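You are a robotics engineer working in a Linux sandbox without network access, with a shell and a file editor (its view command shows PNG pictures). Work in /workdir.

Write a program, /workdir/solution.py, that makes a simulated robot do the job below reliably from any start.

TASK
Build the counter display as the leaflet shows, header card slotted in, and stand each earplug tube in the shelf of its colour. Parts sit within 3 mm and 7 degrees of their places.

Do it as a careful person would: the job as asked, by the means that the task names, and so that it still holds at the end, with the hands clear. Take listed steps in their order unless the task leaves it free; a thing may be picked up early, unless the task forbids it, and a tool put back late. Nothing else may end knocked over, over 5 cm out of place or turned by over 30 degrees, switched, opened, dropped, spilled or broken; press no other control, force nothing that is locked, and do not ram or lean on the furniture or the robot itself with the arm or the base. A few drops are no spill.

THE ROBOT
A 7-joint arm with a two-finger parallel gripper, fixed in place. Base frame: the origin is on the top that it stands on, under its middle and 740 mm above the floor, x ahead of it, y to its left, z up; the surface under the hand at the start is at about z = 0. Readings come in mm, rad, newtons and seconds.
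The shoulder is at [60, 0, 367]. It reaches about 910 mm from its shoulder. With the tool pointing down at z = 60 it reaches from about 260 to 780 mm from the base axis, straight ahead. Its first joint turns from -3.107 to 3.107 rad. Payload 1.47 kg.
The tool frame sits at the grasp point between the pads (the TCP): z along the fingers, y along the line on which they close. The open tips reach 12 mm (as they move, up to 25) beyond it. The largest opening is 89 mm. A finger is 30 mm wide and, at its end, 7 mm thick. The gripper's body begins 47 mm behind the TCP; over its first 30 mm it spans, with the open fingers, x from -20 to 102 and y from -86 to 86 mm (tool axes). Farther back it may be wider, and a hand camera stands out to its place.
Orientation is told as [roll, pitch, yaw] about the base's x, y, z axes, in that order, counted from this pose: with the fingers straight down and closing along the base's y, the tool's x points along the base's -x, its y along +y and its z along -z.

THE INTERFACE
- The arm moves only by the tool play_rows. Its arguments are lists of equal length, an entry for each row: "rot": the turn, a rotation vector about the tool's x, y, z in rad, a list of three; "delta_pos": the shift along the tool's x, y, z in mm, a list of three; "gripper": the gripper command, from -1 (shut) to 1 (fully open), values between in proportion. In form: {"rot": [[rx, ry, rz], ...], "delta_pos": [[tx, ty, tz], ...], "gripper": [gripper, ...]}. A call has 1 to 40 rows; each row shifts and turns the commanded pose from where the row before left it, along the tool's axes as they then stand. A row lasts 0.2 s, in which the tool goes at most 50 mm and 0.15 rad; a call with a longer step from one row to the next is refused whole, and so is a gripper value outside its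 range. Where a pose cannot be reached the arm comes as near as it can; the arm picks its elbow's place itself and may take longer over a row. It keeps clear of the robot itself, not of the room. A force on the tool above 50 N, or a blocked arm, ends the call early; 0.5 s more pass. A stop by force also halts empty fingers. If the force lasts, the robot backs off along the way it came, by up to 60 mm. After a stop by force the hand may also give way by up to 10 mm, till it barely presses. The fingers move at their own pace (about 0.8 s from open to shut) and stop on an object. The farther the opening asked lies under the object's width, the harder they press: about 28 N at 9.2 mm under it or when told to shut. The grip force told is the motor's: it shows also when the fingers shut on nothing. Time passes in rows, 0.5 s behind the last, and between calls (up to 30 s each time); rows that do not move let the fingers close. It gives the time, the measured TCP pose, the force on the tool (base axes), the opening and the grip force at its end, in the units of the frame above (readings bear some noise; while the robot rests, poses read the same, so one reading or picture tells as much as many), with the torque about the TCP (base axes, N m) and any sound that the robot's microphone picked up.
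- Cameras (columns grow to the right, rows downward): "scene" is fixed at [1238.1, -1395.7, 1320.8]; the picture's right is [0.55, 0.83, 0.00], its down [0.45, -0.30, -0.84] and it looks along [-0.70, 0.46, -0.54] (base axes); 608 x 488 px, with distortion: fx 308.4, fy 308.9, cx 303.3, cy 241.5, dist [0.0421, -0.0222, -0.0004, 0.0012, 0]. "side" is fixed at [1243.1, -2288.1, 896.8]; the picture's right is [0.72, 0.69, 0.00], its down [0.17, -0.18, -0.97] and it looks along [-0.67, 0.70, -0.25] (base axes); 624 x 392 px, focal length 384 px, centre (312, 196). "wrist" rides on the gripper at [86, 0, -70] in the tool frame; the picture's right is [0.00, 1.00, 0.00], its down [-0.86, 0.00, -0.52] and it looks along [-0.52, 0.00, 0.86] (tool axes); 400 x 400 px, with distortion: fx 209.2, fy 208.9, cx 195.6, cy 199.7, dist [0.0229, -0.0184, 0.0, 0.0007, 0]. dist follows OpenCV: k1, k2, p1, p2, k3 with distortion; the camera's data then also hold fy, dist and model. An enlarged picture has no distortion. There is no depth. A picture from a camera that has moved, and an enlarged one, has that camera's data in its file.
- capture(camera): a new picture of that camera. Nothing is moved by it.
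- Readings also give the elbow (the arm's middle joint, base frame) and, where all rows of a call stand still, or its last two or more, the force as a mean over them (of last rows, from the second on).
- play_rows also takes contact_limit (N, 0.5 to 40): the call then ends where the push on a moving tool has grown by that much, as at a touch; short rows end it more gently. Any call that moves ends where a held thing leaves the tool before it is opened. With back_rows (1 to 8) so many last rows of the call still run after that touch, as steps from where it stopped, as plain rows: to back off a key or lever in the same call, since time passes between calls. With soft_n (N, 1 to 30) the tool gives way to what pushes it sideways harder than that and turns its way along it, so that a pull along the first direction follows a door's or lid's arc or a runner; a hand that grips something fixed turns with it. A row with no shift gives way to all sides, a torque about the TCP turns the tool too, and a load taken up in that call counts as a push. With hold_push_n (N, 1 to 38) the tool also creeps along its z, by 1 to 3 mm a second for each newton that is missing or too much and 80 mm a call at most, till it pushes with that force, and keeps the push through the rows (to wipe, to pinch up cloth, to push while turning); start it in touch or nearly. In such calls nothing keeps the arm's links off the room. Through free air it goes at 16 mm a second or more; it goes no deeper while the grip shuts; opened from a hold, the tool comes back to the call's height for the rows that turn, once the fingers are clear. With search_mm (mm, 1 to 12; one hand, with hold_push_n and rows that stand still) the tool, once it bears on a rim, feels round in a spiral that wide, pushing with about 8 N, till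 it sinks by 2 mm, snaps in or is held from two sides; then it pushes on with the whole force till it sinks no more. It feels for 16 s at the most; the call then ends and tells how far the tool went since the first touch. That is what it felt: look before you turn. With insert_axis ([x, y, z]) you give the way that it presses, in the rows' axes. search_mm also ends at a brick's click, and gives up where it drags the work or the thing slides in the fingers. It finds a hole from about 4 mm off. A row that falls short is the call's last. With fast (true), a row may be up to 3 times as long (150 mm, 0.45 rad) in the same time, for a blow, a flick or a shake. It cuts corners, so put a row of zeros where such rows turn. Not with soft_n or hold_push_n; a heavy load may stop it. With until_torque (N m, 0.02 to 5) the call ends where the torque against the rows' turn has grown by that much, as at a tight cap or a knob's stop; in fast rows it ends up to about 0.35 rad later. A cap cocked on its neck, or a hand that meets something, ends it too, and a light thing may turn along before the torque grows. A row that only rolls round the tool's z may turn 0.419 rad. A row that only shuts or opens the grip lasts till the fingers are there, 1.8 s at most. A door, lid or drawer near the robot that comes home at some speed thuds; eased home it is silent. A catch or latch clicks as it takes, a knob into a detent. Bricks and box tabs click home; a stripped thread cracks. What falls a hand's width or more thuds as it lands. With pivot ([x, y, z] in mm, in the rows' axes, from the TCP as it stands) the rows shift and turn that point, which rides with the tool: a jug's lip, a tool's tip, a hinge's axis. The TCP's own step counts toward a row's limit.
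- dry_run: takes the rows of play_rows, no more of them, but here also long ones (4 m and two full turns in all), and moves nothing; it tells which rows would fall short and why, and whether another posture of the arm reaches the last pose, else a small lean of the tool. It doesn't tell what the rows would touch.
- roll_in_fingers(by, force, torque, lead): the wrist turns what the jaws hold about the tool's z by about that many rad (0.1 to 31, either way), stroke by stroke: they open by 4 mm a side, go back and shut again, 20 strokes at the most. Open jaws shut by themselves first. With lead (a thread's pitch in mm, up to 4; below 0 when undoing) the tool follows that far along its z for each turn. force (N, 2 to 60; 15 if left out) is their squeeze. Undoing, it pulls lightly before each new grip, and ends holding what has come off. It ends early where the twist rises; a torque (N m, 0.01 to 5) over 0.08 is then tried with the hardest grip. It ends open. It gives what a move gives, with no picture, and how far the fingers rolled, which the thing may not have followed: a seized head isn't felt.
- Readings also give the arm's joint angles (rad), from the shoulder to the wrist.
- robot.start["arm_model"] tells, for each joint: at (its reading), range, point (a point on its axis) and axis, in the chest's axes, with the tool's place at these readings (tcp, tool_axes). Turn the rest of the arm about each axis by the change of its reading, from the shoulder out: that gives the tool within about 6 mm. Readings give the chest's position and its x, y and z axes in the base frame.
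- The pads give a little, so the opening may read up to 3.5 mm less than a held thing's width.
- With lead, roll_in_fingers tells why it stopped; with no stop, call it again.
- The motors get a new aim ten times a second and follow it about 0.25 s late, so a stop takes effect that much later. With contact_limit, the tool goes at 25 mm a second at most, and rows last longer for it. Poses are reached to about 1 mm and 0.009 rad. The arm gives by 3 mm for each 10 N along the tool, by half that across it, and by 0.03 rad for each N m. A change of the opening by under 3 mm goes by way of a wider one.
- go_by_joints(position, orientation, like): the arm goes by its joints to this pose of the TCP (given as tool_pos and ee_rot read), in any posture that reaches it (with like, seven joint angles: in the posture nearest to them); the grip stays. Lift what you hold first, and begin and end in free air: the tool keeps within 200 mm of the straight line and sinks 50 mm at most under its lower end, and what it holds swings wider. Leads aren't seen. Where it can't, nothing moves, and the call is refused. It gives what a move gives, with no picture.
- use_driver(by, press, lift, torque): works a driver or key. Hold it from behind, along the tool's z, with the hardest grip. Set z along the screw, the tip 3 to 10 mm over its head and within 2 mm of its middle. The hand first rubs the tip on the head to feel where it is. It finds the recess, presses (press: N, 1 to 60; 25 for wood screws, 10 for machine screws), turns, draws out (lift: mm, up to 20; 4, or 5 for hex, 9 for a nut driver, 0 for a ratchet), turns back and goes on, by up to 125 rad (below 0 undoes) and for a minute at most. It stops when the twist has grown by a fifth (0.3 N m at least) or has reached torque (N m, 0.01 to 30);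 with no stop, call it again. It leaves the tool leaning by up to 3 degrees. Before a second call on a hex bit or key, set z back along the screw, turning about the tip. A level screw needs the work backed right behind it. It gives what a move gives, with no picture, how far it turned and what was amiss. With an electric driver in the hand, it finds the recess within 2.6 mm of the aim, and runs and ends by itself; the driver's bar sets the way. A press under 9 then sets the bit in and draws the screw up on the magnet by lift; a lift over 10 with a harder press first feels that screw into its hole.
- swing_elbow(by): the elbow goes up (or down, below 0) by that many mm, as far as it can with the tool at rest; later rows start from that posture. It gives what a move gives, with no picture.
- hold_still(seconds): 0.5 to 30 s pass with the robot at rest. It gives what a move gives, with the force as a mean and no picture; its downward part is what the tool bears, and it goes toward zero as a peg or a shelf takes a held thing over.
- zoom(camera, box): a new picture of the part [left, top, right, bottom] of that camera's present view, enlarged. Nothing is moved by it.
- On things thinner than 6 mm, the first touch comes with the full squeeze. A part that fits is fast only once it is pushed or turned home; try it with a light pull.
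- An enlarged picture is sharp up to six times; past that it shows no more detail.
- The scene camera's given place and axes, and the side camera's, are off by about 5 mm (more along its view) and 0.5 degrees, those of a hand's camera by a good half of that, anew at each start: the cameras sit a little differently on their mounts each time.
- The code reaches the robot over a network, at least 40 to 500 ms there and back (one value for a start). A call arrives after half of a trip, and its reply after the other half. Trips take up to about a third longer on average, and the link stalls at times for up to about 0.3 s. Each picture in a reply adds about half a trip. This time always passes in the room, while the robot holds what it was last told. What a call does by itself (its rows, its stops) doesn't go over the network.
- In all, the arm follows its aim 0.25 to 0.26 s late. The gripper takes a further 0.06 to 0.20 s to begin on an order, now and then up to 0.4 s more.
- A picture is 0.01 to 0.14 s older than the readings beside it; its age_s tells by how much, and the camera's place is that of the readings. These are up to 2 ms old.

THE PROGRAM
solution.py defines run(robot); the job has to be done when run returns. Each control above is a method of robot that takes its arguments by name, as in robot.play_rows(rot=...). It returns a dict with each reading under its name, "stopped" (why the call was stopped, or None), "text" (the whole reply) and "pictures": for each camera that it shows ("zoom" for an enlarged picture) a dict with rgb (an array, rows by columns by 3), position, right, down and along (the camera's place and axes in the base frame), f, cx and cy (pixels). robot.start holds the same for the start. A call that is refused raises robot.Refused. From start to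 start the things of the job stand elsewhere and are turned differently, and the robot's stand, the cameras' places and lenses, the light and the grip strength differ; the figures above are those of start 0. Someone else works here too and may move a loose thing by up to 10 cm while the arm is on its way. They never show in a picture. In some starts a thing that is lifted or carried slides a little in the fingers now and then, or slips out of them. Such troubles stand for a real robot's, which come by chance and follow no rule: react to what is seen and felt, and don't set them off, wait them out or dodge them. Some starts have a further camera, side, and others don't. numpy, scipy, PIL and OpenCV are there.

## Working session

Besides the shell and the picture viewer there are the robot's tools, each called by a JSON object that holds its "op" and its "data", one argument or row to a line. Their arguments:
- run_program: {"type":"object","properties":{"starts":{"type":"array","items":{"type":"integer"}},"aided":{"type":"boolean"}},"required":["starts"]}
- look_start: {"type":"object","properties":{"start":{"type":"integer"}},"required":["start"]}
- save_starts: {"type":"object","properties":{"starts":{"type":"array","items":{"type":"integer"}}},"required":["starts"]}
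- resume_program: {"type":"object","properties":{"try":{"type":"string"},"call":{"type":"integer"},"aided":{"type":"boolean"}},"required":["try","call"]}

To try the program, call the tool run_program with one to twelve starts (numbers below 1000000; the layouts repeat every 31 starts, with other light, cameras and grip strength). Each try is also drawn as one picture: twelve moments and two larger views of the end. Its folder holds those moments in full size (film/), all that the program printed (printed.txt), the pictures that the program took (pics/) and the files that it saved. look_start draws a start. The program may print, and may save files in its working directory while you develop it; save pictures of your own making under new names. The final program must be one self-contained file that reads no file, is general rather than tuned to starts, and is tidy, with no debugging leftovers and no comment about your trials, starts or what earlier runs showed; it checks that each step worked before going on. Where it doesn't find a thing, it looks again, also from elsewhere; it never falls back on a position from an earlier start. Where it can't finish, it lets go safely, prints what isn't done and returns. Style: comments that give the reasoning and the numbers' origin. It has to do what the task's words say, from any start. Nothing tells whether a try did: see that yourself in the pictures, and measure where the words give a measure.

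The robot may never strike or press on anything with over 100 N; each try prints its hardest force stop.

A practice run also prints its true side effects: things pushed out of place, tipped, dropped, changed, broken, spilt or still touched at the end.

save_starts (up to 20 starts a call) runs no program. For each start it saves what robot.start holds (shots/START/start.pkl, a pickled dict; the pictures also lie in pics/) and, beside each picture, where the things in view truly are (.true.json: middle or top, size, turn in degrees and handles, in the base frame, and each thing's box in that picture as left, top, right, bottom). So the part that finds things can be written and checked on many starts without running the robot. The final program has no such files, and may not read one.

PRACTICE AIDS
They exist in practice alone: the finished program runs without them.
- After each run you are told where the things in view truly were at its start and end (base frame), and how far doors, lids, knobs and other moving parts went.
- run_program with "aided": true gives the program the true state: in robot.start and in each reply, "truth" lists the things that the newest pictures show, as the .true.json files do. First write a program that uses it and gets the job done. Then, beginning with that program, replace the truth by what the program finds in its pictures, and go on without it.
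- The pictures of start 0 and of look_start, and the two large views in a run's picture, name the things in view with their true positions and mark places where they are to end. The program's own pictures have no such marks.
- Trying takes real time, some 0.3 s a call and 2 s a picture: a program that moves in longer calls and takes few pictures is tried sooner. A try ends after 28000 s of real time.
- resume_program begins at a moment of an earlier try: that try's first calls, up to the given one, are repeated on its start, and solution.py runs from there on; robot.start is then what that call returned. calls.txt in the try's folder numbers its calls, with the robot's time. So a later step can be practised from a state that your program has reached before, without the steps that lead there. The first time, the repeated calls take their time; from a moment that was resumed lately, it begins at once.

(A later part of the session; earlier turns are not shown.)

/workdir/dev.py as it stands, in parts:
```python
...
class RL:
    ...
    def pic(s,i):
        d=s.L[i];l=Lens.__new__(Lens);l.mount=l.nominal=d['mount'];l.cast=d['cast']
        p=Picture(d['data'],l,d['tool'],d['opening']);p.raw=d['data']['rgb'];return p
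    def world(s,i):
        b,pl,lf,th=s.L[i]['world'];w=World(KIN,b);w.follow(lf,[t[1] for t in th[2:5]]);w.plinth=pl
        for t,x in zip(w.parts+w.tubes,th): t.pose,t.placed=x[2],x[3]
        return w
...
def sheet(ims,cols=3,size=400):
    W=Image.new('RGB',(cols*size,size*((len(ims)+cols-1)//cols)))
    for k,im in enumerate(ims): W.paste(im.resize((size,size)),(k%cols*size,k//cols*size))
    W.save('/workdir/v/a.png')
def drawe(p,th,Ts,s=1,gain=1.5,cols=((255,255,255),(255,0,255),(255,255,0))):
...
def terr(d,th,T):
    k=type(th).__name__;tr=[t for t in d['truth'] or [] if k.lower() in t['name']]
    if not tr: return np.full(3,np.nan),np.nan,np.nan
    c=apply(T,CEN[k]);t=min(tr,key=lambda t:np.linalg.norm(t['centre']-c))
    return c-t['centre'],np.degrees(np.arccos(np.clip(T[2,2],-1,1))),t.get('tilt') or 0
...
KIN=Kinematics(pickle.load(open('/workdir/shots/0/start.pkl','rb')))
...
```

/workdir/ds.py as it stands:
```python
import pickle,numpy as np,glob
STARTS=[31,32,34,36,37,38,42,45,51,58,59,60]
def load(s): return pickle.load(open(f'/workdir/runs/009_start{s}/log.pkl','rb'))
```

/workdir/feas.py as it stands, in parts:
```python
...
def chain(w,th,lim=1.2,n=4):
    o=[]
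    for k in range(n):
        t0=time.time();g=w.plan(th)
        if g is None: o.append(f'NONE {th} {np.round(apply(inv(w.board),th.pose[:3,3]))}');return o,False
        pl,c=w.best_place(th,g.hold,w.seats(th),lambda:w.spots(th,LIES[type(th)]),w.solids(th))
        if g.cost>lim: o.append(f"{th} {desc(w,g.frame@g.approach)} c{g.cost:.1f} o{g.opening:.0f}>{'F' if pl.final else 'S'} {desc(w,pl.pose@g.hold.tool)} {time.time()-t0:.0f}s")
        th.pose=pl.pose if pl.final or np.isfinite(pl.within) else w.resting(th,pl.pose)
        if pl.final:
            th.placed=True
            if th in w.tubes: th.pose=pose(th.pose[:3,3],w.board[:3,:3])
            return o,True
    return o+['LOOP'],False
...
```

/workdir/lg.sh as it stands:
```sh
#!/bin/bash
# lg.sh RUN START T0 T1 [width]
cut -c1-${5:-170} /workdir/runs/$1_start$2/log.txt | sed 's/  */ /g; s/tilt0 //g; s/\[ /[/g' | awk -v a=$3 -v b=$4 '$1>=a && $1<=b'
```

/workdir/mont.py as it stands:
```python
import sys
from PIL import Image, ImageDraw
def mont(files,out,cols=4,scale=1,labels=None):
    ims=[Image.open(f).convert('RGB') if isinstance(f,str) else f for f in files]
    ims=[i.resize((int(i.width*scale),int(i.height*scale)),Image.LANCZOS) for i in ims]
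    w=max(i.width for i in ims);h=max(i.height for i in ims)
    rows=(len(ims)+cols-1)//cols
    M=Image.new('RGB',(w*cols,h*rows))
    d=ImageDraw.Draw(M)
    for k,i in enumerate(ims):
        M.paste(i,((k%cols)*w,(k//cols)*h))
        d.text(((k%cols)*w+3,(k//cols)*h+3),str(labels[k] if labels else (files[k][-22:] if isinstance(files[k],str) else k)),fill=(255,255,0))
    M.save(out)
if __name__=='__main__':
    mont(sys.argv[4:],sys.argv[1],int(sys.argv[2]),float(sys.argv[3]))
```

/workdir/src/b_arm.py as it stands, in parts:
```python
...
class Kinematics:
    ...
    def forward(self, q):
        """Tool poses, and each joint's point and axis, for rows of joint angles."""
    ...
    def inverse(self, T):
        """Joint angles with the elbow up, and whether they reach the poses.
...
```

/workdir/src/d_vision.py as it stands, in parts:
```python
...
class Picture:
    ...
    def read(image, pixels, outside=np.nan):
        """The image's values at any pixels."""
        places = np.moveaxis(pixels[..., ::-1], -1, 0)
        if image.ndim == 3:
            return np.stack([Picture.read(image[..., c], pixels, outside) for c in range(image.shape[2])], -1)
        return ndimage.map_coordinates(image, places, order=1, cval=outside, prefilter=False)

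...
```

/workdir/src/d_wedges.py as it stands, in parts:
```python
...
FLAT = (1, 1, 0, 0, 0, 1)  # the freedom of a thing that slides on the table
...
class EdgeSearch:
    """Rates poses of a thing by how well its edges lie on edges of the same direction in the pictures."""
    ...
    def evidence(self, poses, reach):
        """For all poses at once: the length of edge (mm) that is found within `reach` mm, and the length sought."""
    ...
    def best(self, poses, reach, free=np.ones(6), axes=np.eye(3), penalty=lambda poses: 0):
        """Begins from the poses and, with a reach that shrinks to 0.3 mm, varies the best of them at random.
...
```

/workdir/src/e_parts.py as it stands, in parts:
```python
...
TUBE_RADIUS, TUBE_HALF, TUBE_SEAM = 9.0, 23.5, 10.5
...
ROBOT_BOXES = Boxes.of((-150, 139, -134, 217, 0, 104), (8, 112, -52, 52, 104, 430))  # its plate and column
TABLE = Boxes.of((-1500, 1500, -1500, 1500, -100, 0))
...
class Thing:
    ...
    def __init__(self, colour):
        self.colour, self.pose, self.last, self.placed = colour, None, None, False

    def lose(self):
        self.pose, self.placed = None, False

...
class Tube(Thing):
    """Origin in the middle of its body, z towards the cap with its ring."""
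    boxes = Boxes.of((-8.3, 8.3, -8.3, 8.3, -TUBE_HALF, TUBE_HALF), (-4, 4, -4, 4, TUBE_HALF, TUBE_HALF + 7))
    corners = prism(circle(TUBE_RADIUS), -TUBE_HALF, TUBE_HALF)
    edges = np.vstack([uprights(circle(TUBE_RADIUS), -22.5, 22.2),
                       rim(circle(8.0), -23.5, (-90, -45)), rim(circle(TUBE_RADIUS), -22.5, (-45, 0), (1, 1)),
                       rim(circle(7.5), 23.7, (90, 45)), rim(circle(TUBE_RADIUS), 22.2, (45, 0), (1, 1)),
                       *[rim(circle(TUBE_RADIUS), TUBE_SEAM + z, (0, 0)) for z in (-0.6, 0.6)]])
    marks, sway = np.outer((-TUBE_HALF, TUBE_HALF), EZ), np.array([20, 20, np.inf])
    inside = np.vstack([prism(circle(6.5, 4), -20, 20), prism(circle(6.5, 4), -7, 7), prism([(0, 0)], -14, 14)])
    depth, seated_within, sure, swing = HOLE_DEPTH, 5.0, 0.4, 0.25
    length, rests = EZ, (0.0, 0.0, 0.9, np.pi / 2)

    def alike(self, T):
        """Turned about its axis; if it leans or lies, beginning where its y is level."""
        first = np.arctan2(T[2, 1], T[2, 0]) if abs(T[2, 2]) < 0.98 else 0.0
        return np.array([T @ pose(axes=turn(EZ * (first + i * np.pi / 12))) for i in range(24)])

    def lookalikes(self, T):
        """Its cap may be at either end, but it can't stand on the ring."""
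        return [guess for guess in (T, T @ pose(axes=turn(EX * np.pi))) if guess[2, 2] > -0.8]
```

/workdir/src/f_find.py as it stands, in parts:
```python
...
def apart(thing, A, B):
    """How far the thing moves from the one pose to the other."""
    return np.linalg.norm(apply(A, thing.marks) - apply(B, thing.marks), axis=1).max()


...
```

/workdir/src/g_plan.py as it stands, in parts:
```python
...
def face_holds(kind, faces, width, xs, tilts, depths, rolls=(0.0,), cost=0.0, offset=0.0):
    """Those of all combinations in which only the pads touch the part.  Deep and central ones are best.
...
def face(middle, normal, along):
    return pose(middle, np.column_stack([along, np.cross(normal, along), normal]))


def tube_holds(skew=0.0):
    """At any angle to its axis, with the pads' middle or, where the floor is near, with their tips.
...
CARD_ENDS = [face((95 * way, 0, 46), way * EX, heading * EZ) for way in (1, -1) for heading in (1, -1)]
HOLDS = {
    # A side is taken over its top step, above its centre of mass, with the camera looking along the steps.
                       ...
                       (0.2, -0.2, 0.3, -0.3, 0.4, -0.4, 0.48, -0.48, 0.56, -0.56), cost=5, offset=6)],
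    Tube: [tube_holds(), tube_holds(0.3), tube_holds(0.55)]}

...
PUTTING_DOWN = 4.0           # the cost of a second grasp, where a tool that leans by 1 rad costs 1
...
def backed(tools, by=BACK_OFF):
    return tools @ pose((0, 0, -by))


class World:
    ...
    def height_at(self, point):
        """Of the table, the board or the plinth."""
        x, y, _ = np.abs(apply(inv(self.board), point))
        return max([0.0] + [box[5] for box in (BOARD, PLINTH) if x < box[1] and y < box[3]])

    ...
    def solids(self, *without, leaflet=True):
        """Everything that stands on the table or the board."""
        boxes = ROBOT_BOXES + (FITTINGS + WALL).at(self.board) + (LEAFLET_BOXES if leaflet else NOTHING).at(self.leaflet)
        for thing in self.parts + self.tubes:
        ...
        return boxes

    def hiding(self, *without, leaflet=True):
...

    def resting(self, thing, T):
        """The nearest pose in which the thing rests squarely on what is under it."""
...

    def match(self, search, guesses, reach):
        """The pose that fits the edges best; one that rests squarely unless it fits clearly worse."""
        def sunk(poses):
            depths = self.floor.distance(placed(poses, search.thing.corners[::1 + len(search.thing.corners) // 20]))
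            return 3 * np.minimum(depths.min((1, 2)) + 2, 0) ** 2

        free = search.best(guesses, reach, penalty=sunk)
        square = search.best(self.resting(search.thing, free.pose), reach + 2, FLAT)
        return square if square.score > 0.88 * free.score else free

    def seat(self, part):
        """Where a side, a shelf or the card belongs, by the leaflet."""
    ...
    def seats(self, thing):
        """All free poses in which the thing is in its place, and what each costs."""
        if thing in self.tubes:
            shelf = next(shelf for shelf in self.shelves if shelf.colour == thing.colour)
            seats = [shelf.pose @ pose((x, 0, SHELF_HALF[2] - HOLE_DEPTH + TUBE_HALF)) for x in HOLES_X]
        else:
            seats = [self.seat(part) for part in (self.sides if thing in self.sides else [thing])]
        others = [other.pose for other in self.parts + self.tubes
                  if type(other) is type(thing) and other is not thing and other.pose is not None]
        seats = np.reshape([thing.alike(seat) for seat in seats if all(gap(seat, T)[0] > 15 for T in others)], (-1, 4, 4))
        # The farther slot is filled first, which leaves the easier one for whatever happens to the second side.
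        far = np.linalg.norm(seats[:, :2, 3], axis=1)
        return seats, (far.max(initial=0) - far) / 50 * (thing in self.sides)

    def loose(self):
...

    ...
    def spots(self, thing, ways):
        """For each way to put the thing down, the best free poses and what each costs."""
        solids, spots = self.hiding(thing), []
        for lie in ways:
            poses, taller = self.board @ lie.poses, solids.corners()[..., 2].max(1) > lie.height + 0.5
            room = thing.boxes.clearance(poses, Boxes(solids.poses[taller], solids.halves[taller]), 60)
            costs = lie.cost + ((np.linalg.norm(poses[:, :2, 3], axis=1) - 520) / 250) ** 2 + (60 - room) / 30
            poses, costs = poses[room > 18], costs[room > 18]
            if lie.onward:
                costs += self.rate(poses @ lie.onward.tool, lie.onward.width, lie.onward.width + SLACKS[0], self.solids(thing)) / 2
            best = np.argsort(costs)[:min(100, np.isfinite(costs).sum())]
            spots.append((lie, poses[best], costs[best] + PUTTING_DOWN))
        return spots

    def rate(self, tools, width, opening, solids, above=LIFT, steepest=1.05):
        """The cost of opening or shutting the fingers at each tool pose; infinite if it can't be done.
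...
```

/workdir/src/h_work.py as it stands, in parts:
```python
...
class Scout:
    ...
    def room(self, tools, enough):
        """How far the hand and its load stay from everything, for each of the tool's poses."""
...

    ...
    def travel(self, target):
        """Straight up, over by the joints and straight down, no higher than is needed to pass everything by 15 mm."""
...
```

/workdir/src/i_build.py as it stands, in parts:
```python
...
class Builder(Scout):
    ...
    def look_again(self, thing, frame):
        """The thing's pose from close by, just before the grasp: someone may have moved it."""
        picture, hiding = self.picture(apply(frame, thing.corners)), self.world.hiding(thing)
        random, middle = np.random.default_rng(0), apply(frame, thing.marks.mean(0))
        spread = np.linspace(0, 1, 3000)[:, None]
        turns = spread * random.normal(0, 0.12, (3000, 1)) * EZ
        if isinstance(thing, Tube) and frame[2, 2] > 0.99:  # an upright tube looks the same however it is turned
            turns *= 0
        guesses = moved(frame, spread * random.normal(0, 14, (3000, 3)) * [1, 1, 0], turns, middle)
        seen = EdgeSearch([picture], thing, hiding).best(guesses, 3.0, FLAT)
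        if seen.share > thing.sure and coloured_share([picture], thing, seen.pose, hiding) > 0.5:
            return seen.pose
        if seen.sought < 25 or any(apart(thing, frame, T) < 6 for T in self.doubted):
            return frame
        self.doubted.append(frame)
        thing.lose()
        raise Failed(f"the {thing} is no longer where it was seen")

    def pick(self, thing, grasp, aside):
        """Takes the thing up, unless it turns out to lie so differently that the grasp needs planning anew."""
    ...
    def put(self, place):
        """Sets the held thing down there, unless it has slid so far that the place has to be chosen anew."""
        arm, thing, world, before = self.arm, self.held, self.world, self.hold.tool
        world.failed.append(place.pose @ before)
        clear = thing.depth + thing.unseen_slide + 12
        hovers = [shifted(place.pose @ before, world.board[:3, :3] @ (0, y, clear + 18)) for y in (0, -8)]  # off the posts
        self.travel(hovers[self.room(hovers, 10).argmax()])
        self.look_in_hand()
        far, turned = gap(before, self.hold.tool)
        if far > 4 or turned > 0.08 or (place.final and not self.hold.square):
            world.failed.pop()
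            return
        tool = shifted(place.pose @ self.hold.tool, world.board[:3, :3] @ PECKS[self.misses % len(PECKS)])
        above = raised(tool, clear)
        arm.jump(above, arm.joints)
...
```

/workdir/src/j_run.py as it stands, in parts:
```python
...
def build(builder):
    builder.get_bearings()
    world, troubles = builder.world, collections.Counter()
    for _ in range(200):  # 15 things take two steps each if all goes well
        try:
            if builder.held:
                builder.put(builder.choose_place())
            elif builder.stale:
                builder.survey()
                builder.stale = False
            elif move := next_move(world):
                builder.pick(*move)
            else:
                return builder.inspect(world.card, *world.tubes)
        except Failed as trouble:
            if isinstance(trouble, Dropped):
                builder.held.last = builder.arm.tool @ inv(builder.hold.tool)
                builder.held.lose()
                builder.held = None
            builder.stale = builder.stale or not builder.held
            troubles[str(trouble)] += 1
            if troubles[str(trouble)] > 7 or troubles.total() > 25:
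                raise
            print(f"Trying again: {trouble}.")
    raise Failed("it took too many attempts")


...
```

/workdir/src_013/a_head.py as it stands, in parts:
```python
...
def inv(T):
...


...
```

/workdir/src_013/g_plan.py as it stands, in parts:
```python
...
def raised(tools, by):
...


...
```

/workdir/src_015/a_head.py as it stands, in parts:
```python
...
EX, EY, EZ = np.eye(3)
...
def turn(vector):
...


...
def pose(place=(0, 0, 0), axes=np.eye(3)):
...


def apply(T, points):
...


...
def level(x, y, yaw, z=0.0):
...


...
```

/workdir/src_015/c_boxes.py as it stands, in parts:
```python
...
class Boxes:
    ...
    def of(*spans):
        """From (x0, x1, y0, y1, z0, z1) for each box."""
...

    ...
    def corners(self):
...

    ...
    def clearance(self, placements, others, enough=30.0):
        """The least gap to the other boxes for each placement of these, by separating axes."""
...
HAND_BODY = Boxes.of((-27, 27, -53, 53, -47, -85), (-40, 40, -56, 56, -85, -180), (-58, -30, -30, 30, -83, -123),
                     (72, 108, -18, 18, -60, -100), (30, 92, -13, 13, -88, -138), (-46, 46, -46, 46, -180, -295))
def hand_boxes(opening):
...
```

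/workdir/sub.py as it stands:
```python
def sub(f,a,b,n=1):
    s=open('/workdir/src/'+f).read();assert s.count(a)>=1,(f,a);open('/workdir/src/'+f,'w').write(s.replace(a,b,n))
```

```bash
cd /workdir; python3 summ.py 016 | cut -c1-900; for r in runs/016*/log.txt; do echo -n "$(grep -c MISS $r) "; done
```

```text
104 (L11) srch0 33 REFUSED go_by_joints it found no way ther [-1.84, -0.6, -0.07, 2.72, 0.44, 1.21, -2.09] [-1.35, -0.87, 0.0, 2.8, 0.2, 1.51, -2.57] [ 67. -263. 288. | 440 REFUSED go_by_joints it found no way ther [-1.84, -0.63, -0.07, 2.74, 0.44, 1.22, -2.09] [-1.35, -0.92, 0.0, 2.82, 0.2, 1.53, -2.57] [ 70. -258. 2 | 535 REFUSED go_by_joints it found no way ther [-0.98, -0.38, -0.01, 2.5, 0.23, 1.08, -1.89] [-1.58, -0.72, -0.01, 2.73, 0.36, 1.23, -1.9] [ 280. -260. | 539 REFUSED go_by_joints it found no way ther [-1.9, -0.68, -0.08, 2.77, 0.42, 1.26, -2.12] [-1.31, -0.82, -0.04, 2.79, 0.26, 1.38, -2.41] [ 58. -241. | 539 REFUSED go_by_joints it found no way ther [-1.9, -0.68, -0.08, 2.77, 0.42, 1.26, -2.12] [-1.36, -0.83, -0.04, 2.8, 0.28, 1.36, -2.27] [ 58. -241.  | 539 REFUSED go_by_joints it found no way ther [-1.9, -0.68, -0.08, 2.77, 0.42, 1.26, -2.12] [-1.32, -0.77, -0.04, 2.77,
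107 (L14) srch0 30 REFUSED go_by_joints it found no way ther [-0.95, -0.47, -0.09, 2.58, 0.48, 1.2, -2.04] [-1.15, -0.85, 0.0, 2.86, 0.46, 1.34, -2.09] [ 292. -203. 3 | 222 go_by_joints {} the held thing left the tool; the commanded pose is now the measured one op 0.2 F [-0.2, 0.1, 0.2] | 225 it slipped out of fingers. | 240 REFUSED go_by_joints it found no way ther [-0.96, -0.45, -0.08, 2.57, 0.48, 1.19, -2.04] [-1.15, -0.83, 0.0, 2.86, 0.46, 1.32, -2.1] [ 292. -207.  | 332 REFUSED go_by_joints it found no way ther [-1.02, -0.4, -0.0, 2.62, 0.6, 0.94, -1.79] [-1.19, -0.74, 0.0, 2.78, 0.33, 1.46, -2.47] [ 314. -247. 28 | 332 REFUSED go_by_joints it found no way ther [-1.02, -0.4, -0.0, 2.62, 0.6, 0.94, -1.79] [-1.23, -0.89, 0.0, 2.88, 0.44, 1.39, -2.15] [ 314. -247. 28 | 332 REFUSED go_by_joints it found no way ther [-1.02, -0.4, -0.0, 2.62, 0.6, 0.94, -1.79] [-1.13, -0.78, 0.0, 2.84, 0.
112 (L19) srch0 44 REFUSED go_by_joints it found no way ther [-1.85, -0.61, -0.07, 2.72, 0.44, 1.23, -2.1] [-1.37, -0.9, 0.0, 2.81, 0.19, 1.52, -2.58] [ 64. -260. 288 | 920 The display is built and filled. 20 cpu 105 calls 503 pics 84
120 (L27) srch0 310 fingers did not get hold of blue shelf. | 893 The display is built and filled. 3 cpu 173 calls 603 pics 111
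121 (L28) srch0 38 REFUSED go_by_joints it found no way ther [-0.96, -0.43, -0.1, 2.55, 0.48, 1.2, -2.06] [-1.15, -0.8, 0.0, 2.83, 0.46, 1.32, -2.1] [ 294. -214. 310. | 1052 The display is built and filled. 2 cpu 142 calls 638 pics 112
63 (L1) srch0 365 REFUSED go_by_joints it found no way ther [0.04, 1.32, 0.01, 0.74, -0.58, 0.83, -1.36] [0.14, 1.2, 0.01, 0.91, -0.23, 0.77, -0.21] [841. -35. 90.] | 365 a move by joints was refused: it found no way there; nothing moved. | 1067 The display is built and filled. 67 cpu 228 calls 556 pics 99
67 (L5) srch0 35 REFUSED go_by_joints it found no way ther [-1.06, -0.47, -0.0, 2.57, 0.5, 1.22, -2.07] [-1.16, -0.85, 0.0, 2.86, 0.46, 1.34, -2.1] [ 289. -206. 310 | 262 go_by_joints {} the held thing left the tool; the commanded pose is now the measured one op 0.0 F [-0.5, -1.0, -0.4] | 263 it slipped out of fingers. | 285 REFUSED go_by_joints it found no way ther [-1.04, -0.47, -0.01, 2.56, 0.5, 1.22, -2.06] [-1.15, -0.84, 0.0, 2.85, 0.46, 1.35, -2.09] [ 292. -206.  | 454 REFUSED go_by_joints it found no way ther [-1.02, -0.41, 0.0, 2.61, 0.59, 0.95, -1.77] [-1.19, -0.75, 0.0, 2.77, 0.33, 1.48, -2.46] [ 314. -246. 2 | 454 REFUSED go_by_joints it found no way ther [-1.02, -0.41, 0.0, 2.61, 0.59, 0.95, -1.77] [-1.24, -0.9, 0.0, 2.87, 0.43, 1.41, -2.14] [ 314. -246. 29 | 454 REFUSED go_by_joints it found no way ther [-1.02, -0.41, 0.0, 2.61, 0.59, 0.95, -1.77] [-1.13, -0.8, 0.0, 2.82, 0.
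68 (L6) srch0 287 fingers did not get hold of green shelf. | 322 green shelf was not found. | 559 it slipped out of fingers. | 1122 it slipped out of fingers. | 1288 The display is built and filled. 8 cpu 273 calls 749 pics 144
80 (L18) srch0 966 The display is built and filled. 66 cpu 119 calls 507 pics 88
82 (L20) srch0 40 REFUSED go_by_joints it found no way ther [-1.85, -0.6, -0.07, 2.73, 0.44, 1.22, -2.1] [-1.35, -0.89, 0.0, 2.81, 0.2, 1.51, -2.57] [ 64. -261. 288. | 342 play_rows {} stopped in row 1: the held thing left the tool; the commanded pose is now the measured one op 0.0 F [0.7, -1.0, 1.6] | 344 it slipped out of fingers. | 754 go_by_joints {} the held thing left the tool; the commanded pose is now the measured one op 0.0 F [0.2, 0.1, 0.0] | 756 it slipped out of fingers. | 1105 go_by_joints {} the held thing left the tool; the commanded pose is now the measured one op 0.2 F [-0.2, -1.1, -0.5] | 1106 it slipped out of fingers. | 1242 The display is built and filled. 2 cpu 206 calls 690 pics 123
0 0 0 0 1 0 0 0 0 0 
```

```bash
cd /workdir && cat > summ.py <<'E'
import sys,glob,re
# summ.py RUN : one block of anomalies per start
for d in sorted(glob.glob(f'/workdir/runs/{sys.argv[1]}*')):
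    try: L=open(d+'/log.txt').read().split('\n')
    except Exception: print(d,'no log');continue
    s=int(d.split('start')[1]);o=[];n=lambda k:sum(k in l for l in L)
    for l in L:
        l=re.sub(' +',' ',l.strip())
        if '!!!!' in l: o.append(l.replace('!!!! ','').replace('Trying again: ','').replace('the ','').replace('The display is built and filled.','DONE')[:60])
        elif 'left the tool' not in l and 'REFUSED' not in l and ('Error' in l or 'play_rows' in l or 'go_by' in l): o.append(l[:130])
    print(f'{s} (L{s%31}) ref{n("REFUSED")} miss{n("MISS")} surv{n("LOCATE")} spot{n(" spot ")}',' | '.join(o),L[-2:][0].strip()[-28:])
E
python3 summ.py 016 | cut -c1-700;  cat > t.py <<'E'
from dev import *
import re
R=[]
for f in glob.glob('runs/016*/log.txt'):
    for l in open(f):
        if 'REFUSED' in l:
            a,b=[np.array(eval(x)) for x in re.findall(r'\[[^\]]*,[^\]]*\]',l)];R.append(np.r_[a,b])
R=np.array(R);print(len(R))
def info(Q):
    T,P,A=KIN.forward(Q);return np.column_stack([Q[:,[0,1,3,4,5,6]],np.hypot(T[:,0,3]-60,T[:,1,3]),T[:,2,3],HAND_BODY.clearance(T,ROBOT_BOXES,200)])
I=info(R[:,7:]);I=I[np.unique((I[:,:6]*4).round(),axis=0,return_index=True)[1]];print(I.round(2))
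E
python3 t.py
```

```text
104 (L11) ref60 miss0 surv17 spot5 636 it slipped out of fingers. | 800 a pose is out of reach. | 804 it slipped out of fingers. | 1292 there is no way to grasp blue tube. | 1345 there is no way to grasp blue tube. | 1394 there is no way to grasp blue tube. | 1432 blue tube was not found. | 1482 there is no way to grasp blue tube. | 1532 there is no way to grasp blue tube. | 1585 there is no way to grasp blue tube. | 1632 blue tube was not found. | 1677 there is no way to grasp blue tube. | 1715 blue tube was not found. | 1769 Stopped: there is no way to grasp blue tube. | 1781 Not in place: blue tube  cpu 286 calls 1249 pics 257
107 (L14) ref6 miss0 surv7 spot6 225 it slipped out of fingers. | 590 it slipped out of fingers. | 1314 DONE 4 cpu 267 calls 877 pics 167
112 (L19) ref1 miss0 surv1 spot0 920 DONE 20 cpu 105 calls 503 pics 84
120 (L27) ref0 miss0 surv3 spot1 310 fingers did not get hold of blue shelf. | 893 DONE 3 cpu 173 calls 603 pics 111
121 (L28) ref1 miss1 surv2 spot3 1052 DONE 2 cpu 142 calls 638 pics 112
63 (L1) ref1 miss0 surv2 spot4 365 a move by joints was refused: it found no way there; not | 1067 DONE 67 cpu 228 calls 556 pics 99
67 (L5) ref9 miss0 surv6 spot2 263 it slipped out of fingers. | 841 it slipped out of fingers. | 1110 it slipped out of fingers. | 1368 DONE 8 cpu 292 calls 775 pics 147
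68 (L6) ref0 miss0 surv6 spot3 287 fingers did not get hold of green shelf. | 322 green shelf was not found. | 559 it slipped out of fingers. | 1122 it slipped out of fingers. | 1288 DONE 8 cpu 273 calls 749 pics 144
80 (L18) ref0 miss0 surv1 spot0 966 DONE 66 cpu 119 calls 507 pics 88
82 (L20) ref1 miss0 surv4 spot1 344 it slipped out of fingers. | 756 it slipped out of fingers. | 1106 it slipped out of fingers. | 1242 DONE 2 cpu 206 calls 690 pics 123
79
[[ -1.58  -0.72   2.73   0.36   1.23  -1.9  256.79 305.72 139.98]
 [ -1.38  -0.73   2.77   0.31   1.23  -1.8  241.39 290.81 125.06]
 [ -1.52  -0.86   2.84   0.35   1.5   -2.39 173.56 288.03  57.18]
 [ -1.41  -0.77   2.8    0.39   1.42  -2.32 200.69 288.88  72.81]
 [ -1.37  -0.9    2.81   0.19   1.52  -2.58 162.48 295.18  39.64]
 [ -1.24  -0.9    2.87   0.43   1.41  -2.14 197.53 290.07  67.92]
 [ -1.23  -0.89   2.88   0.44   1.39  -2.15 199.5  285.65  69.3 ]
 [ -1.36  -0.83   2.8    0.28   1.36  -2.27 206.87 294.87  82.31]
 [ -1.33  -0.81   2.8    0.31   1.3   -2.06 221.89 294.33  93.03]
 [ -1.37  -0.69   2.75   0.31   1.21  -1.8  249.39 289.71 133.26]
 [ -1.32  -0.66   2.72   0.27   1.24  -1.6  246.92 290.59 131.33]
 [ -1.35  -0.87   2.8    0.2    1.51  -2.57 166.51 294.39  45.32]
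 [ -1.32  -0.67   2.75   0.42   1.34  -2.26 229.32 288.59  97.91]
 [ -1.15  -0.8    2.83   0.46   1.32  -2.1  223.52 289.68  92.85]
 [ -1.32  -0.62   2.69   0.27   1.23  -1.59 256.28 292.33 140.84]
 [  0.14   1.2    0.91  -0.23   0.77  -0.21 764.84  98.46 200.  ]]
```

```bash
cd /workdir && cat drops.py; ./lg.sh 016 104 590 810 190 | grep -v REFUSED | cut -c1-190 | head -40
```

```text
from feas import *
def drop(w,th,axes,xy):
    T=pose(apply(w.board,(*xy,60)),w.board[:3,:3]@axes)@pose(-th.marks.mean(0))
    zs=np.arange(0,-62,-.25);P=np.array([raised(T,z) for z in zs])
    S=w.hiding(th)+TABLE
    c=th.boxes.clearance(P,S,5)
    if c[0]<0: return None
    T=P[np.flatnonzero(c>-.01)[-1] if (c>-.01).all() else np.argmax(c<=-.01)-1]
    return T if apply(T,th.corners)[:,2].min()<28 else None
kind=sys.argv[1];rng=np.random.default_rng(int(sys.argv[2]));ok=0;N=int(sys.argv[3])
for n in range(N):
    i=rng.integers(31);w=world(i)
    k={'side':rng.integers(2),'shelf':2+rng.integers(3),'card':5}[kind]
    if any(t.pose is None for t in w.parts): continue
    for p in w.parts[:k]: p.pose=w.seat(p);p.placed=True
    th=w.parts[k];c=apply(inv(w.board),apply(th.pose,th.marks.mean(0)))[:2];T=None
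    while T is None:
        way=rng.choice([-1,1]);yaw=rng.normal(0,.5)
        if kind=='side': axes=turn(EY*way*np.pi/2);xy=c+(way*50,0)+rng.normal(0,20,2)
        elif kind=='card': axes=turn(EX*way*np.pi/2);xy=c+(0,-way*50)+rng.normal(0,20,2)
        else: axes=turn(EX*rng.choice([1,2,2,3])*np.pi/2);xy=c+rng.normal(0,25,2);yaw+=turn_of(inv(w.board)@th.pose)[2]
        T=drop(w,th,turn(EZ*yaw)@axes,xy)
    for t in w.tubes:
        if t.pose is not None and th.boxes.at(T).distance(t.pose[:3,3]).min()<70: t.pose=None
    th.pose=T;o,good=chain(w,th,0,5);ok+=good
    if not good or len(o)>2: print(i,k,np.round(xy),f'z{apply(T,th.marks.mean(0))[2]:.0f} y{yaw:.1f}',np.round(T[2,:3]),' | '.join(x.replace(str(th),'') for x in o),flush=True)
    if not good and th.pose is T: why(w,th)
print(ok,N)
 594 inhand #74 0.50/116 used [-1.2 -0.4 1. ] 4.6 op 17.6 [err [0.7 0.3 0.7] tilt 5/5]
 598 home 0.2 [0.4 0.4 0.2]
 610 sits blue tube True #76 0.68/153 0.5 [err [-0.7 0.4 0.1] tilt 0/0] plinth [-0.2 -0.4 0.1]
 610 PICK blue tube [255.9 77.7 20. ] tilt90v yaw-141 tool [267.1 58.2 40. ] tilt56v yaw120 cost 3.2 open 31 call 418
 626 again #77 0.63/176 [0.2 0.2 0. ] [err [0.1 -0. 0. ] tilt 90/90]
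 632 picked 18.1
 632 PUT blue tube final [-39.4 29. 116.6] yaw-45 tool [-25.4 15.1 138.9] tilt34v yaw-45 
 634 go_by_joints {} the held thing left the tool; the commanded pose is now the measured one op 0.0 F [0.8, 0.0, -0.1]
 636 !!!! Trying again: it slipped out of the fingers.
 698 close blue tube #88 0.56/527 [81.4 109.1 20. ] tilt90v yaw-141 [err [0.6 0. 0. ] tilt 90/90]
 698 LOCATE 8 blue tube [81.4 109.1 20. ] tilt90v yaw-141; blue tube [273.9 -137.9 34.5] yaw-56; green tube [366.3 -47.6 9. ] tilt90 yaw-141; green tube [370.5 -187.2 23.5]
 698 PICK blue tube [81.4 109.1 20. ] tilt90v yaw-141 tool [68.5 115.7 44.4] tilt38v yaw-49 cost 13.1 open 48 askew call 478
 711 again #89 0.60/171 [0.3 -0.2 0. ] [err [0.8 0.3 0. ] tilt 90/90]
 717 picked 17.9
 717 PUT blue tube spot [290. 77. 34.5] yaw-30 tool [313.2 63.6 53. ] tilt52v yaw-30 
 726 inhand #90 0.33/135 used [-0.6 -0.6 -2.6] 8.7 op 17.9 [err [0. -1.1 0.1] tilt 9/6]
 726 PUT blue tube spot [255. 77. 20.] tilt90 yaw120 tool [261.7 66.5 47.3] tilt30v yaw120 
 733 inhand #91 0.34/135 used [0. 0. 0.] 0.0 op 17.9 [err [-0.1 0.3 1. ] tilt 90/85]
 785 close blue tube #102 0.62/515 [252.8 74.9 20. ] tilt90v yaw-141 [err [0.3 0. 0. ] tilt 90/90]
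 785 LOCATE 8 blue tube [252.8 74.9 20. ] tilt90v yaw-141; blue tube [273.9 -137.9 34.5] yaw-56; green tube [366.3 -47.6 9. ] tilt90 yaw-141; green tube [370.5 -187.2 23.5]
 785 PICK blue tube [252.8 74.9 20. ] tilt90v yaw-141 tool [264.1 57.8 41. ] tilt50v yaw124 cost 4.2 open 31 call 540
 794 again #103 0.60/175 [0. 0.2 0. ] [err [0.2 0.1 0. ] tilt 90/90]
 800 picked 17.4
 800 PUT blue tube final [-39.4 29. 116.6] yaw-60 tool [-28.6 10.6 137.3] tilt40v yaw-60 
 800 !!!! Trying again: a pose is out of reach.
 800 PUT blue tube final [-39.4 29. 116.6] yaw-45 tool [-24.2 14. 137.3] tilt40v yaw-45 
 804 !!!! Trying again: it slipped out of the fingers.
```

```bash
cd /workdir && cat > slips.py <<'E'
import glob,re,sys
for f in sorted(sum((glob.glob(f'runs/{n}*/log.txt') for n in sys.argv[1:]),[])):
    L=[re.sub(' +',' ',l.strip()).replace('[ ','[') for l in open(f)];pick=None
    for i,l in enumerate(L):
        if 'PICK' in l: pick=i
        if 'slipped' in l or 'did not get' in l:
            op=[x for x in L[pick:i] if 'picked' in x];inh=[x.split('used')[1][:22] for x in L[pick:i] if 'inhand' in x]
            print(f[14:].split('/')[0],L[pick][:125].replace('PICK ',''),'|',op,inh,l[:4],'NOHOLD'*('did not' in l))
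E
python3 slips.py 015 016 | cut -c1-220; grep -h "picked 1[678]" runs/016*/log.txt | awk '{print $3}' | sort -n | uniq -c | tr '\n' ' ' | sed 's/  */ /g'
```

```text
117 624 green tube [-310.9 39.2 34.5] tilt0 yaw156 tool [-310.9 39.2 59. ] tilt0v yaw81 cost 0.4 open 31 call 373 | ['646 picked 17.8'] [] 650  
117 818 green tube [184.3 11.1 20. ] tilt90v yaw-152 tool [184.3 -11.4 40. ] tilt56v yaw90 cost 3.0 open 31 call 496 | ['836 picked 17.3'] [] 837  
121 516 header card [6.3 -105.9 83.4] tilt23v yaw-0 tool [99.2 -117.2 57.6] tilt49v yaw159 cost 12.8 open 16 call 319 | [] [] 544  NOHOLD
99 361 green shelf [11.4 147.3 14.7] tilt31 yaw180 tool [11.3 141.2 36.6] tilt4v yaw180 cost 12.2 open 58 askew call 216 | [] [] 392  NOHOLD
104 610 blue tube [255.9 77.7 20. ] tilt90v yaw-141 tool [267.1 58.2 40. ] tilt56v yaw120 cost 3.2 open 31 call 418 | ['632 picked 18.1'] [] 636  
104 785 blue tube [252.8 74.9 20. ] tilt90v yaw-141 tool [264.1 57.8 41. ] tilt50v yaw124 cost 4.2 open 31 call 540 | ['800 picked 17.4'] [] 804  
107 199 red shelf [225.2 30.8 18.5] tilt0 yaw0 tool [203.2 30.8 38.4] tilt0v yaw-180 cost 0.3 open 47 call 136 | ['221 picked 34.0'] [] 225  
107 570 blue shelf [310.3 -179.2 7.5] tilt0 yaw-2 tool [306.7 -179.1 29.4] tilt9v yaw-2 cost 0.1 open 47 call 375 | ['589 picked 29.6'] [] 590  
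120 286 blue shelf [225.4 -39.6 18.6] tilt0 yaw-180 tool [225.4 -39.6 38.5] tilt0v yaw0 cost 0.0 open 47 call 184 | [] [] 310  NOHOLD
67 228 red shelf [225.2 30.7 18.5] tilt0 yaw-180 tool [225.2 30.7 38.4] tilt0v yaw-180 cost 0.0 open 47 call 118 | ['262 picked 28.4'] [] 263  
67 815 green tube [-51.4 -160.4 23.5] tilt0 yaw49 tool [-51.4 -160.4 48. ] tilt0v yaw169 cost 0.4 open 31 call 418 | ['838 picked 18.1'] [] 841  
67 1086 green tube [-132.2 -9. 34.5] tilt0 yaw154 tool [-132.2 -9. 59. ] tilt0v yaw-146 cost 0.7 open 31 call 587 | [] [] 1110 
68 258 green shelf [11.1 147.3 14.2] tilt31 yaw0 tool [11. 141.1 36.1] tilt4v yaw0 cost 12.2 open 58 askew call 145 | [] [] 287  NOHOLD
68 518 green shelf [262.2 95.6 16.5] tilt1 yaw33 tool [262. 95.9 39.5] tilt1v yaw33 cost 0.3 open 47 call 296 | ['556 picked 34.0'] [] 559  
68 1095 red tube [348.2 -178.9 23.5] tilt0 yaw-44 tool [348.2 -178.9 48. ] tilt0v yaw-44 cost 0.1 open 31 call 615 | ['1119 picked 17.7'] [] 1122 
82 315 green shelf [353.1 -55.9 14.1] tilt20 yaw93 tool [361.4 -52.2 37.6] tilt21v yaw-84 cost 0.4 open 47 call 159 | ['342 picked 23.6'] [] 344  
82 728 green tube [-306.8 83.3 34.4] tilt0 yaw60 tool [-306.8 83.3 58.9] tilt0v yaw60 cost 0.2 open 31 call 379 | ['752 picked 17.8'] [] 756  
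82 1080 red tube [1.5 111.8 34.5] tilt0 yaw58 tool [2.9 114. 59. ] tilt11v yaw58 cost 4.2 open 31 call 582 | ['1102 picked 18.0'] [] 1106 
 3 17.3 5 17.4 11 17.5 15 17.6 11 17.7 13 17.8 15 17.9 16 18.0 8 18.1 4 18.2 1 18.3 2 18.4 
```

```bash
cd /workdir && ./lg.sh 016 120 286 360 200 | cut -c1-200; echo; ./lg.sh 016 68 258 520 210 | sed 's/LOCATE.*/LOCATE/'
```

```text
 286 sits green shelf True #34 0.54/778 1.4 [err [-0.2 -0.1 0.5] tilt 0/0] plinth [0.4 -0.2 0.1]
 286 PICK blue shelf [225.4 -39.6 18.6] yaw-180 tool [225.4 -39.6 38.5] tilt0v yaw0 cost 0.0 open 47 call 184
 302 again #35 0.50/546 [0.1 -0.3 0. ] [err [0.4 -0.4 -0.5] tilt 0/0]
 310 !!!! Trying again: the fingers did not get hold of the blue shelf.
 340 LOCATE 8 blue shelf [196.8 46.3 18.6] yaw-176; blue tube [-62.2 -199.3 23.6] yaw99; blue tube [74.8 130.9 34.6] yaw138; blue tube [115.2 162.9 21.1] tilt48 yaw147; gre
 340 PICK blue shelf [196.8 46.3 18.6] yaw-176 tool [196.8 46.3 38.5] tilt0v yaw4 cost 0.0 open 47 call 222

 258 sits red shelf True #27 0.44/793 0.1 [err [0.9 -0.9 0.6] tilt 0/0] plinth [1.2 -0.8 0.1]
 258 PICK green shelf [11.1 147.3 14.2] tilt31 yaw0 tool [11. 141.1 36.1] tilt4v yaw0 cost 12.2 open 58 askew call 145
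 278 again #28 0.52/699 [0.2 -0.5 0. ] [err [0.5 -0.2 -0.7] tilt 31/31]
 287 !!!! Trying again: the fingers did not get hold of the green shelf.
 322 plausible green shelf False #36 0.25/3938 670 col 0.35 [12. 142.7 26.4] tilt82v yaw180
 322 LOCATE
 322 !!!! Trying again: the green shelf was not found.
 393 close green shelf #47 0.37/2116 [11. 148.8 15.9] tilt78 yaw-0 [err [-0.1 3.1 -1.1] tilt 78/90]
 393 LOCATE
 393 PICK green shelf [11. 148.8 15.9] tilt78 yaw-0 tool [6.8 142.2 47.1] tilt15v yaw-2 cost 14.5 open 28 call 228
 424 again #48 0.40/354 [0.2 -0.2 0. ] [err [0.1 3.3 -1.1] tilt 78/90]
 431 picked 15.1
 431 PUT green shelf spot [255. 110. 30.8] tilt34 yaw30 tool [264.8 85.1 48.9] tilt56v yaw23 
 439 inhand #49 0.51/388 used [0.4 -1.9 1.4] 6.1 op 14.9 [err [-1.5 4.4 -0.4] tilt 28/34]
 439 PUT green shelf spot [255. 110. 26.8] tilt34 yaw30 tool [265.1 84.9 47. ] tilt50v yaw25 
 444 inhand #50 0.49/402 used [0.4 -0.4 4.9] 0.2 op 14.9 [err [-2.5 7.3 -4.2] tilt 35/40]
 444 PUT green shelf spot [255. 110. 26.8] tilt34 yaw30 tool [266.2 81.1 49.8] tilt50v yaw25 
 448 inhand #51 0.48/402 used [0.1 -0. 1.2] 2.2 op 14.9 [err [-2.2 8.3 -4.5] tilt 34/40]
 518 close green shelf #62 0.37/2136 [262.2 95.6 16.5] tilt1 yaw33 [err [0.1 0.7 -2.4] tilt 1/0]
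 518 LOCATE
 518 PICK green shelf [262.2 95.6 16.5] tilt1 yaw33 tool [262. 95.9 39.5] tilt1v yaw33 cost 0.3 open 47 call 296
```

```bash
cd /workdir && cat > t.py <<'E'
from dev import *
r=RL('016_start68');ims=[]
for i in (47,62):
    w=r.world(i+1);th=w.shelves[1];P=[r.pic(k) for k in (i-2,i-1,i)]
    S=EdgeSearch(P,th,w.hiding(th));f=S.evidence(th.pose[None],.3)
    sq=S.best(w.resting(th,th.pose),7,FLAT);print(f.score,sq.score,terr(r.L[i],th,th.pose),terr(r.L[i],th,sq.pose),terr(r.L[i],th,w.resting(th,th.pose)))
    ims+=[drawe(p,th,[th.pose,sq.pose],s=1,gain=1.3) for p in P]
sheet(ims)
E
python3 t.py
```

```text
[606.98] 421.71619851831406 (array([ 3.12,  0.06, -1.05]), np.float64(78.17435707630113), 90) (array([-0.2 , -0.08, -0.  ]), np.float64(90.00000000000001), 90) (array([ 3.12,  0.06, -0.  ]), np.float64(90.00000000000001), 90)
[629.38] 542.8151989328294 (array([ 0.72, -0.08, -2.45]), np.float64(1.0396039693490544), 0) (array([ 0.51,  0.19, -0.5 ]), np.float64(0.0), 0) (array([ 0.72, -0.08, -0.5 ]), np.float64(8.537736462515939e-07), 0)
```

View /workdir/v/a.png

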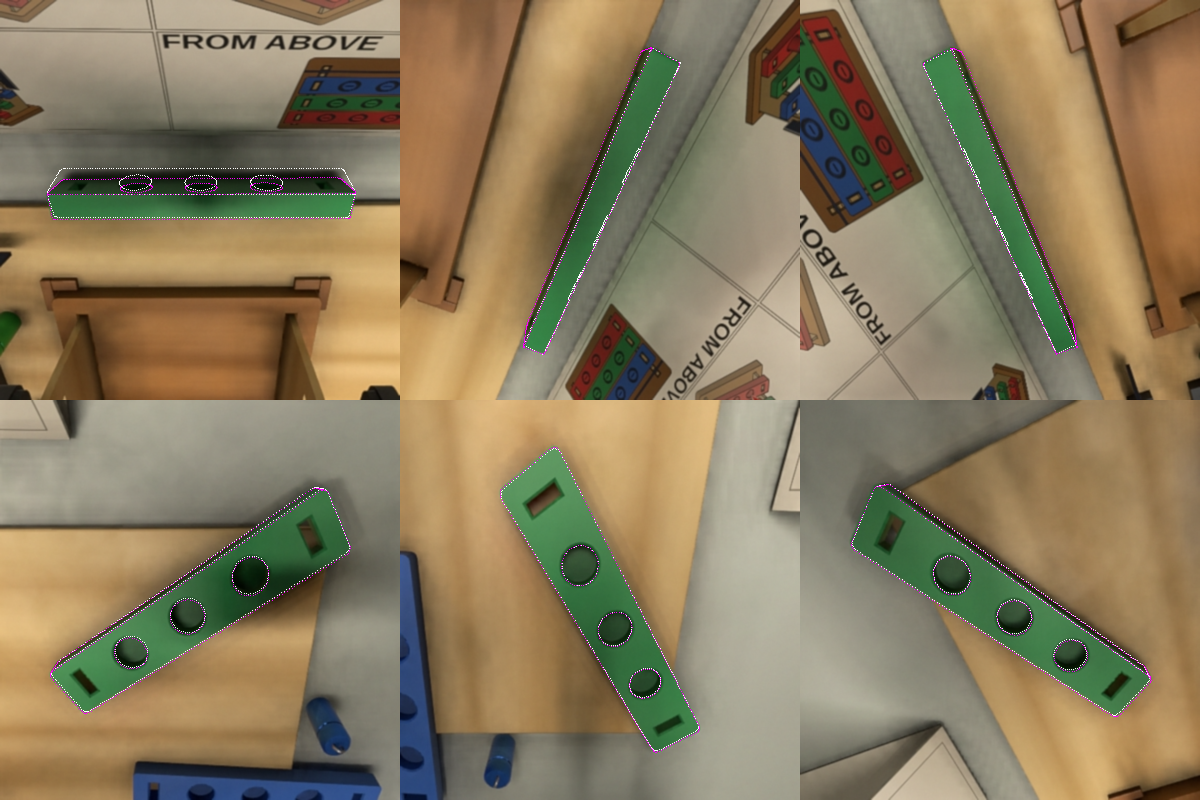

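```bash
cd /workdir && cat > t.py <<'E'
from sub import sub
sub('g_plan.py','''        return square if square.score > 0.88 * free.score else free
''','''        # A slight tilt lasts only if something props the thing up.
        unpropped = (apart(search.thing, free.pose, square.pose) < 10
                     and search.thing.boxes.clearance([raised(square.pose, 1)], search.hiding)[0] > -1)
        return square if square.score > (0.6 if unpropped else 0.88) * free.score else free
''')
sub('g_plan.py','''    Tube: [tube_holds(), tube_holds(0.3), tube_holds(0.55)]}''','''    # A tube that lies along something is taken by its two ends: 47 mm apart, or 54 with the ring.
    Tube: [tube_holds(), tube_holds(0.3), tube_holds(0.55),
           face_holds(Tube, TUBE_FLANKS, 54, (0, 5, -5, 9, -9), [0], (15, 12.5), cost=4)._replace(width=50.0)]}''')
sub('g_plan.py','''HOLDS = {''','''TUBE_FLANKS = [face((TUBE_RADIUS, 0, 3.5), EX, heading * EY) for heading in (1, -1)]
HOLDS = {''')
sub('i_build.py','''        self.travel(hovers[self.room(hovers, 10).argmax()])''','''        self.travel(hovers[(self.room(hovers, 10) + 20 * arm.kinematics.inverse(hovers)[1]).argmax()])''')
E
python3 t.py; cat > dropt.py <<'E'
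from feas import *
rng=np.random.default_rng(int(sys.argv[1]));ok=n=0;W={}
while n<int(sys.argv[2]):
    i=rng.integers(31);w=W[i]=W.get(i) or world(i)
    for p in w.parts: p.pose=w.seat(p);p.placed=True
    for t in w.tubes: t.pose=None;t.placed=False
    th=w.tubes[rng.integers(9)];xy=rng.uniform((-330,-190),(380,185));S=w.hiding(th)+TABLE
    T=w.board@pose((*xy,w.height_at(apply(w.board,(*xy,0)))+9.05),turn(EZ*rng.uniform(0,6.3))@turn(EY*np.pi/2))
    S=Boxes(S.poses,S.halves);tall=S.corners()[...,2].max(1)>T[2,3]-8;S=Boxes(S.poses[tall],S.halves[tall])
    c=th.boxes.clearance([T],S,20)[0]
    if c<0.7 or c>8: continue
    n+=1;th.pose=T;o,good=chain(w,th,0,4);ok+=good
    if not good or len(o)>2: print(i,np.round(xy),'r%.0f'%np.hypot(*T[:2,3]),(inv(w.board)@T)[:2,2].round(1),f'gap{c:.0f}',len(o),o[-1][:4],flush=True)
print(ok,n)
E
(timeout 500 python3 dropt.py 1 40 > o0.txt 2>&1 &); cat > t2.py <<'E'
from dev import *
import feas
r=RL('016_start104');i=[i for i,d in enumerate(r.L) if d['t']>1300 and 'survey' in d['tag'] and 'closely' not in d['tag']]
for k in range(len(r.L)-1,0,-1):
    w=r.world(k);c=w.loose()
    if c and 'closely' in r.L[k]['tag'] and r.L[k]['t']<1600: break
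print((inv(w.board)@c[0].pose).round(2));print(feas.chain(w,c[0],0))
E
python3 t2.py; timeout 450 python3 dropt.py 2 40; sleep 15; cat o0.txt
```

```text
[[ -0.    -0.04   1.   141.54]
 [ -0.    -1.    -0.04 157.69]
 [  1.    -0.     0.     8.96]
 [  0.     0.     0.     1.  ]]
(['blue tube [145 153 27] l0.26 c21.9 o67>S [290 44 38] l0.00 7s', 'blue tube [276 36 40] l0.97 c5.8 o31>S [280 27 51] l0.60 5s', 'blue tube [290 44 59] l0.00 c4.0 o31>S [290 44 59] l0.00 9s', 'blue tube [290 44 59] l0.00 c4.0 o31>S [290 44 59] l0.00 9s', 'LOOP'], False)
28 [-34.  32.] r423 [-1.  -0.3] gap8 1 NONE
6 [-329. -126.] r155 [-1.  -0.1] gap4 1 NONE
13 [ 31. 100.] r518 [1. 0.] gap1 1 NONE
1 [-2. -5.] r485 [0.9 0.4] gap8 1 NONE
27 [-37.  13.] r504 [-1.  -0.3] gap5 1 NONE
35 40
29 [-290.  -45.] r236 [-0.9 -0.4] gap1 1 NONE
5 [ 41. -10.] r450 [-1.  -0.3] gap4 1 NONE
7 [142. 157.] r636 [1.  0.3] gap3 1 NONE
2 [-53.  57.] r429 [0.2 1. ] gap7 1 NONE
21 [60. 53.] r584 [-0.2 -1. ] gap2 1 NONE
30 [-119.  -52.] r304 [-0.2 -1. ] gap2 1 NONE
22 [  4. 153.] r541 [1. 0.] gap4 1 NONE
33 40
```

```bash
cd /workdir && cat > t2.py <<'E'
from dev import *
import feas
r=RL('016_start104')
for k in range(len(r.L)-1,0,-1):
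    w=r.world(k);c=w.loose()
    if c and 'closely' in r.L[k]['tag'] and r.L[k]['t']<1600: break
th=c[0];th.pose=w.board@level(290,44,0,34.5);seats=w.seats(th)[0];S=w.solids(th);H=HOLDS[Tube][0];R=[]
for tool,hc in zip(H.tools,H.costs):
    T=seats@tool
    if (-T[:,2,2]).max()<.6: continue
    c=w.rate(T,18,26,S,37,.85);i=c.argmin()
    if np.isfinite(c[i]): R.append((c[i]+hc,hc,*apply(inv(w.board),T[i,:3,3]),np.arccos(-T[i,2,2]),hand_boxes(26).clearance([T[i]],S,20)[0],hand_boxes(26).clearance([backed(T[i])],S,20)[0],KIN.inverse(T[i])[0][0,3]))
print(np.array(sorted(R))[:6],len(R))
print([apply(inv(w.board),t.pose[:3,3]).round() for t in w.tubes])
E
python3 t2.py; grep -h "PICK .* tube" runs/016*/log.txt | sed 's/.*cost //' | awk '{print int($1)}' | sort -n | uniq -c | tr '\n' ' '
```

```text
[] 0
[array([ 41.,  30., 117.]), array([290.,  44.,  34.]), array([-39.,  30., 117.]), array([40., -8., 92.]), array([-40.,  -9.,  92.]), array([-0., -8., 92.]), array([ 40., -46.,  67.]), array([  0., -47.,  67.]), array([-40., -47.,  67.])]
     70 0      10 1       7 2       9 3       2 4       1 5       1 6       1 9       1 10       2 13       1 14 
```

```bash
cd /workdir && cat > t.py <<'E'
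from sub import sub
sub('e_parts.py','''    boxes = Boxes.of((-8.3, 8.3, -8.3, 8.3, -TUBE_HALF, TUBE_HALF), (-4, 4, -4, 4, TUBE_HALF, TUBE_HALF + 7))''',
'''    boxes = (Boxes([level(0, 0, i * np.pi / 3) for i in range(3)], [(8.5, 4.9, TUBE_HALF)] * 3)  # a hexagon
             + Boxes.of((-4, 4, -4, 4, TUBE_HALF, TUBE_HALF + 7)))''')
sub('e_parts.py','''        self.colour, self.pose, self.last, self.placed = colour, None, None, False
''','''        self.colour, self.pose, self.last, self.placed = colour, None, None, False
        self.put_downs = 0
''')
sub('g_plan.py','''        # The farther slot is filled first, which leaves the easier one for whatever happens to the second side.
        far = np.linalg.norm(seats[:, :2, 3], axis=1)
        return seats, (far.max(initial=0) - far) / 50 * (thing in self.sides)
''','''        # The harder place is filled first: the farther slot, and the hole that would be left between two tubes.
        if thing in self.sides:
            ease = -np.linalg.norm(seats[:, :2, 3], axis=1) / 50
        else:
            ease = np.abs(apply(inv(self.plinth), seats[:, :3, 3])[:, 0]) / 60
        return seats, ease - ease.min(initial=np.inf)
''')
sub('g_plan.py','costs[best] + PUTTING_DOWN))','costs[best] + PUTTING_DOWN * (1 + thing.put_downs / 2)))')
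sub('i_build.py','''            thing.lose()
            self.stale = True
''','''            thing.lose()
            thing.put_downs += 1
            self.stale = True
''')
sub('j_run.py','range(200):  # 15 things take two steps each','range(150):  # the 15 things take two steps each')
E
python3 t.py; sed -i 's/            if th in w.tubes: th.pose=pose(th.pose\[:3,3\],w.board\[:3,:3\])/            pass/' feas.py; sed -i 's/^th=c\[0\].*/th=c[0];print(feas.chain(w,th,0));exit()/' t2.py; python3 t2.py; (timeout 560 python3 feas.py 1 3 5 6 7 11 14 18 19 > o0.txt 2>&1 &);  timeout 550 python3 feas.py 20 24 26 27 28 29 0 2 4 | cut -c1-330; sleep 10; cut -c1-330 o0.txt
```

```text
(['blue tube [145 153 27] l0.26 c21.9 o67>S [290 44 38] l0.00 9s', 'blue tube [276 36 40] l0.97 c5.8 o31>S [280 27 51] l0.60 7s', 'blue tube [290 44 59] l0.00 c0.7 o31>F [ 1 30 141] l0.00 10s'], True)
20 62 
24 71 
26 78 green tube [367 39 30] l0.03 c9.7 o31>S [185 -3 41] l0.03 11s
27 47 blue tube [220 157 26] l1.05 c16.0 o67>S [194 11 38] l0.00 7s
28 78 green tube [ 244 -167 32] l0.57 c5.9 o31>S [196 -42 46] l1.00 5s
29 71 
0 56 green tube [ -90 -169 32] l0.57 c6.3 o31>S [185 -45 46] l1.00 6s
2 61 
Still running in the background as job /tmp/bash_jobs.1000/38b3ffa296c8 (pid 12370).
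```

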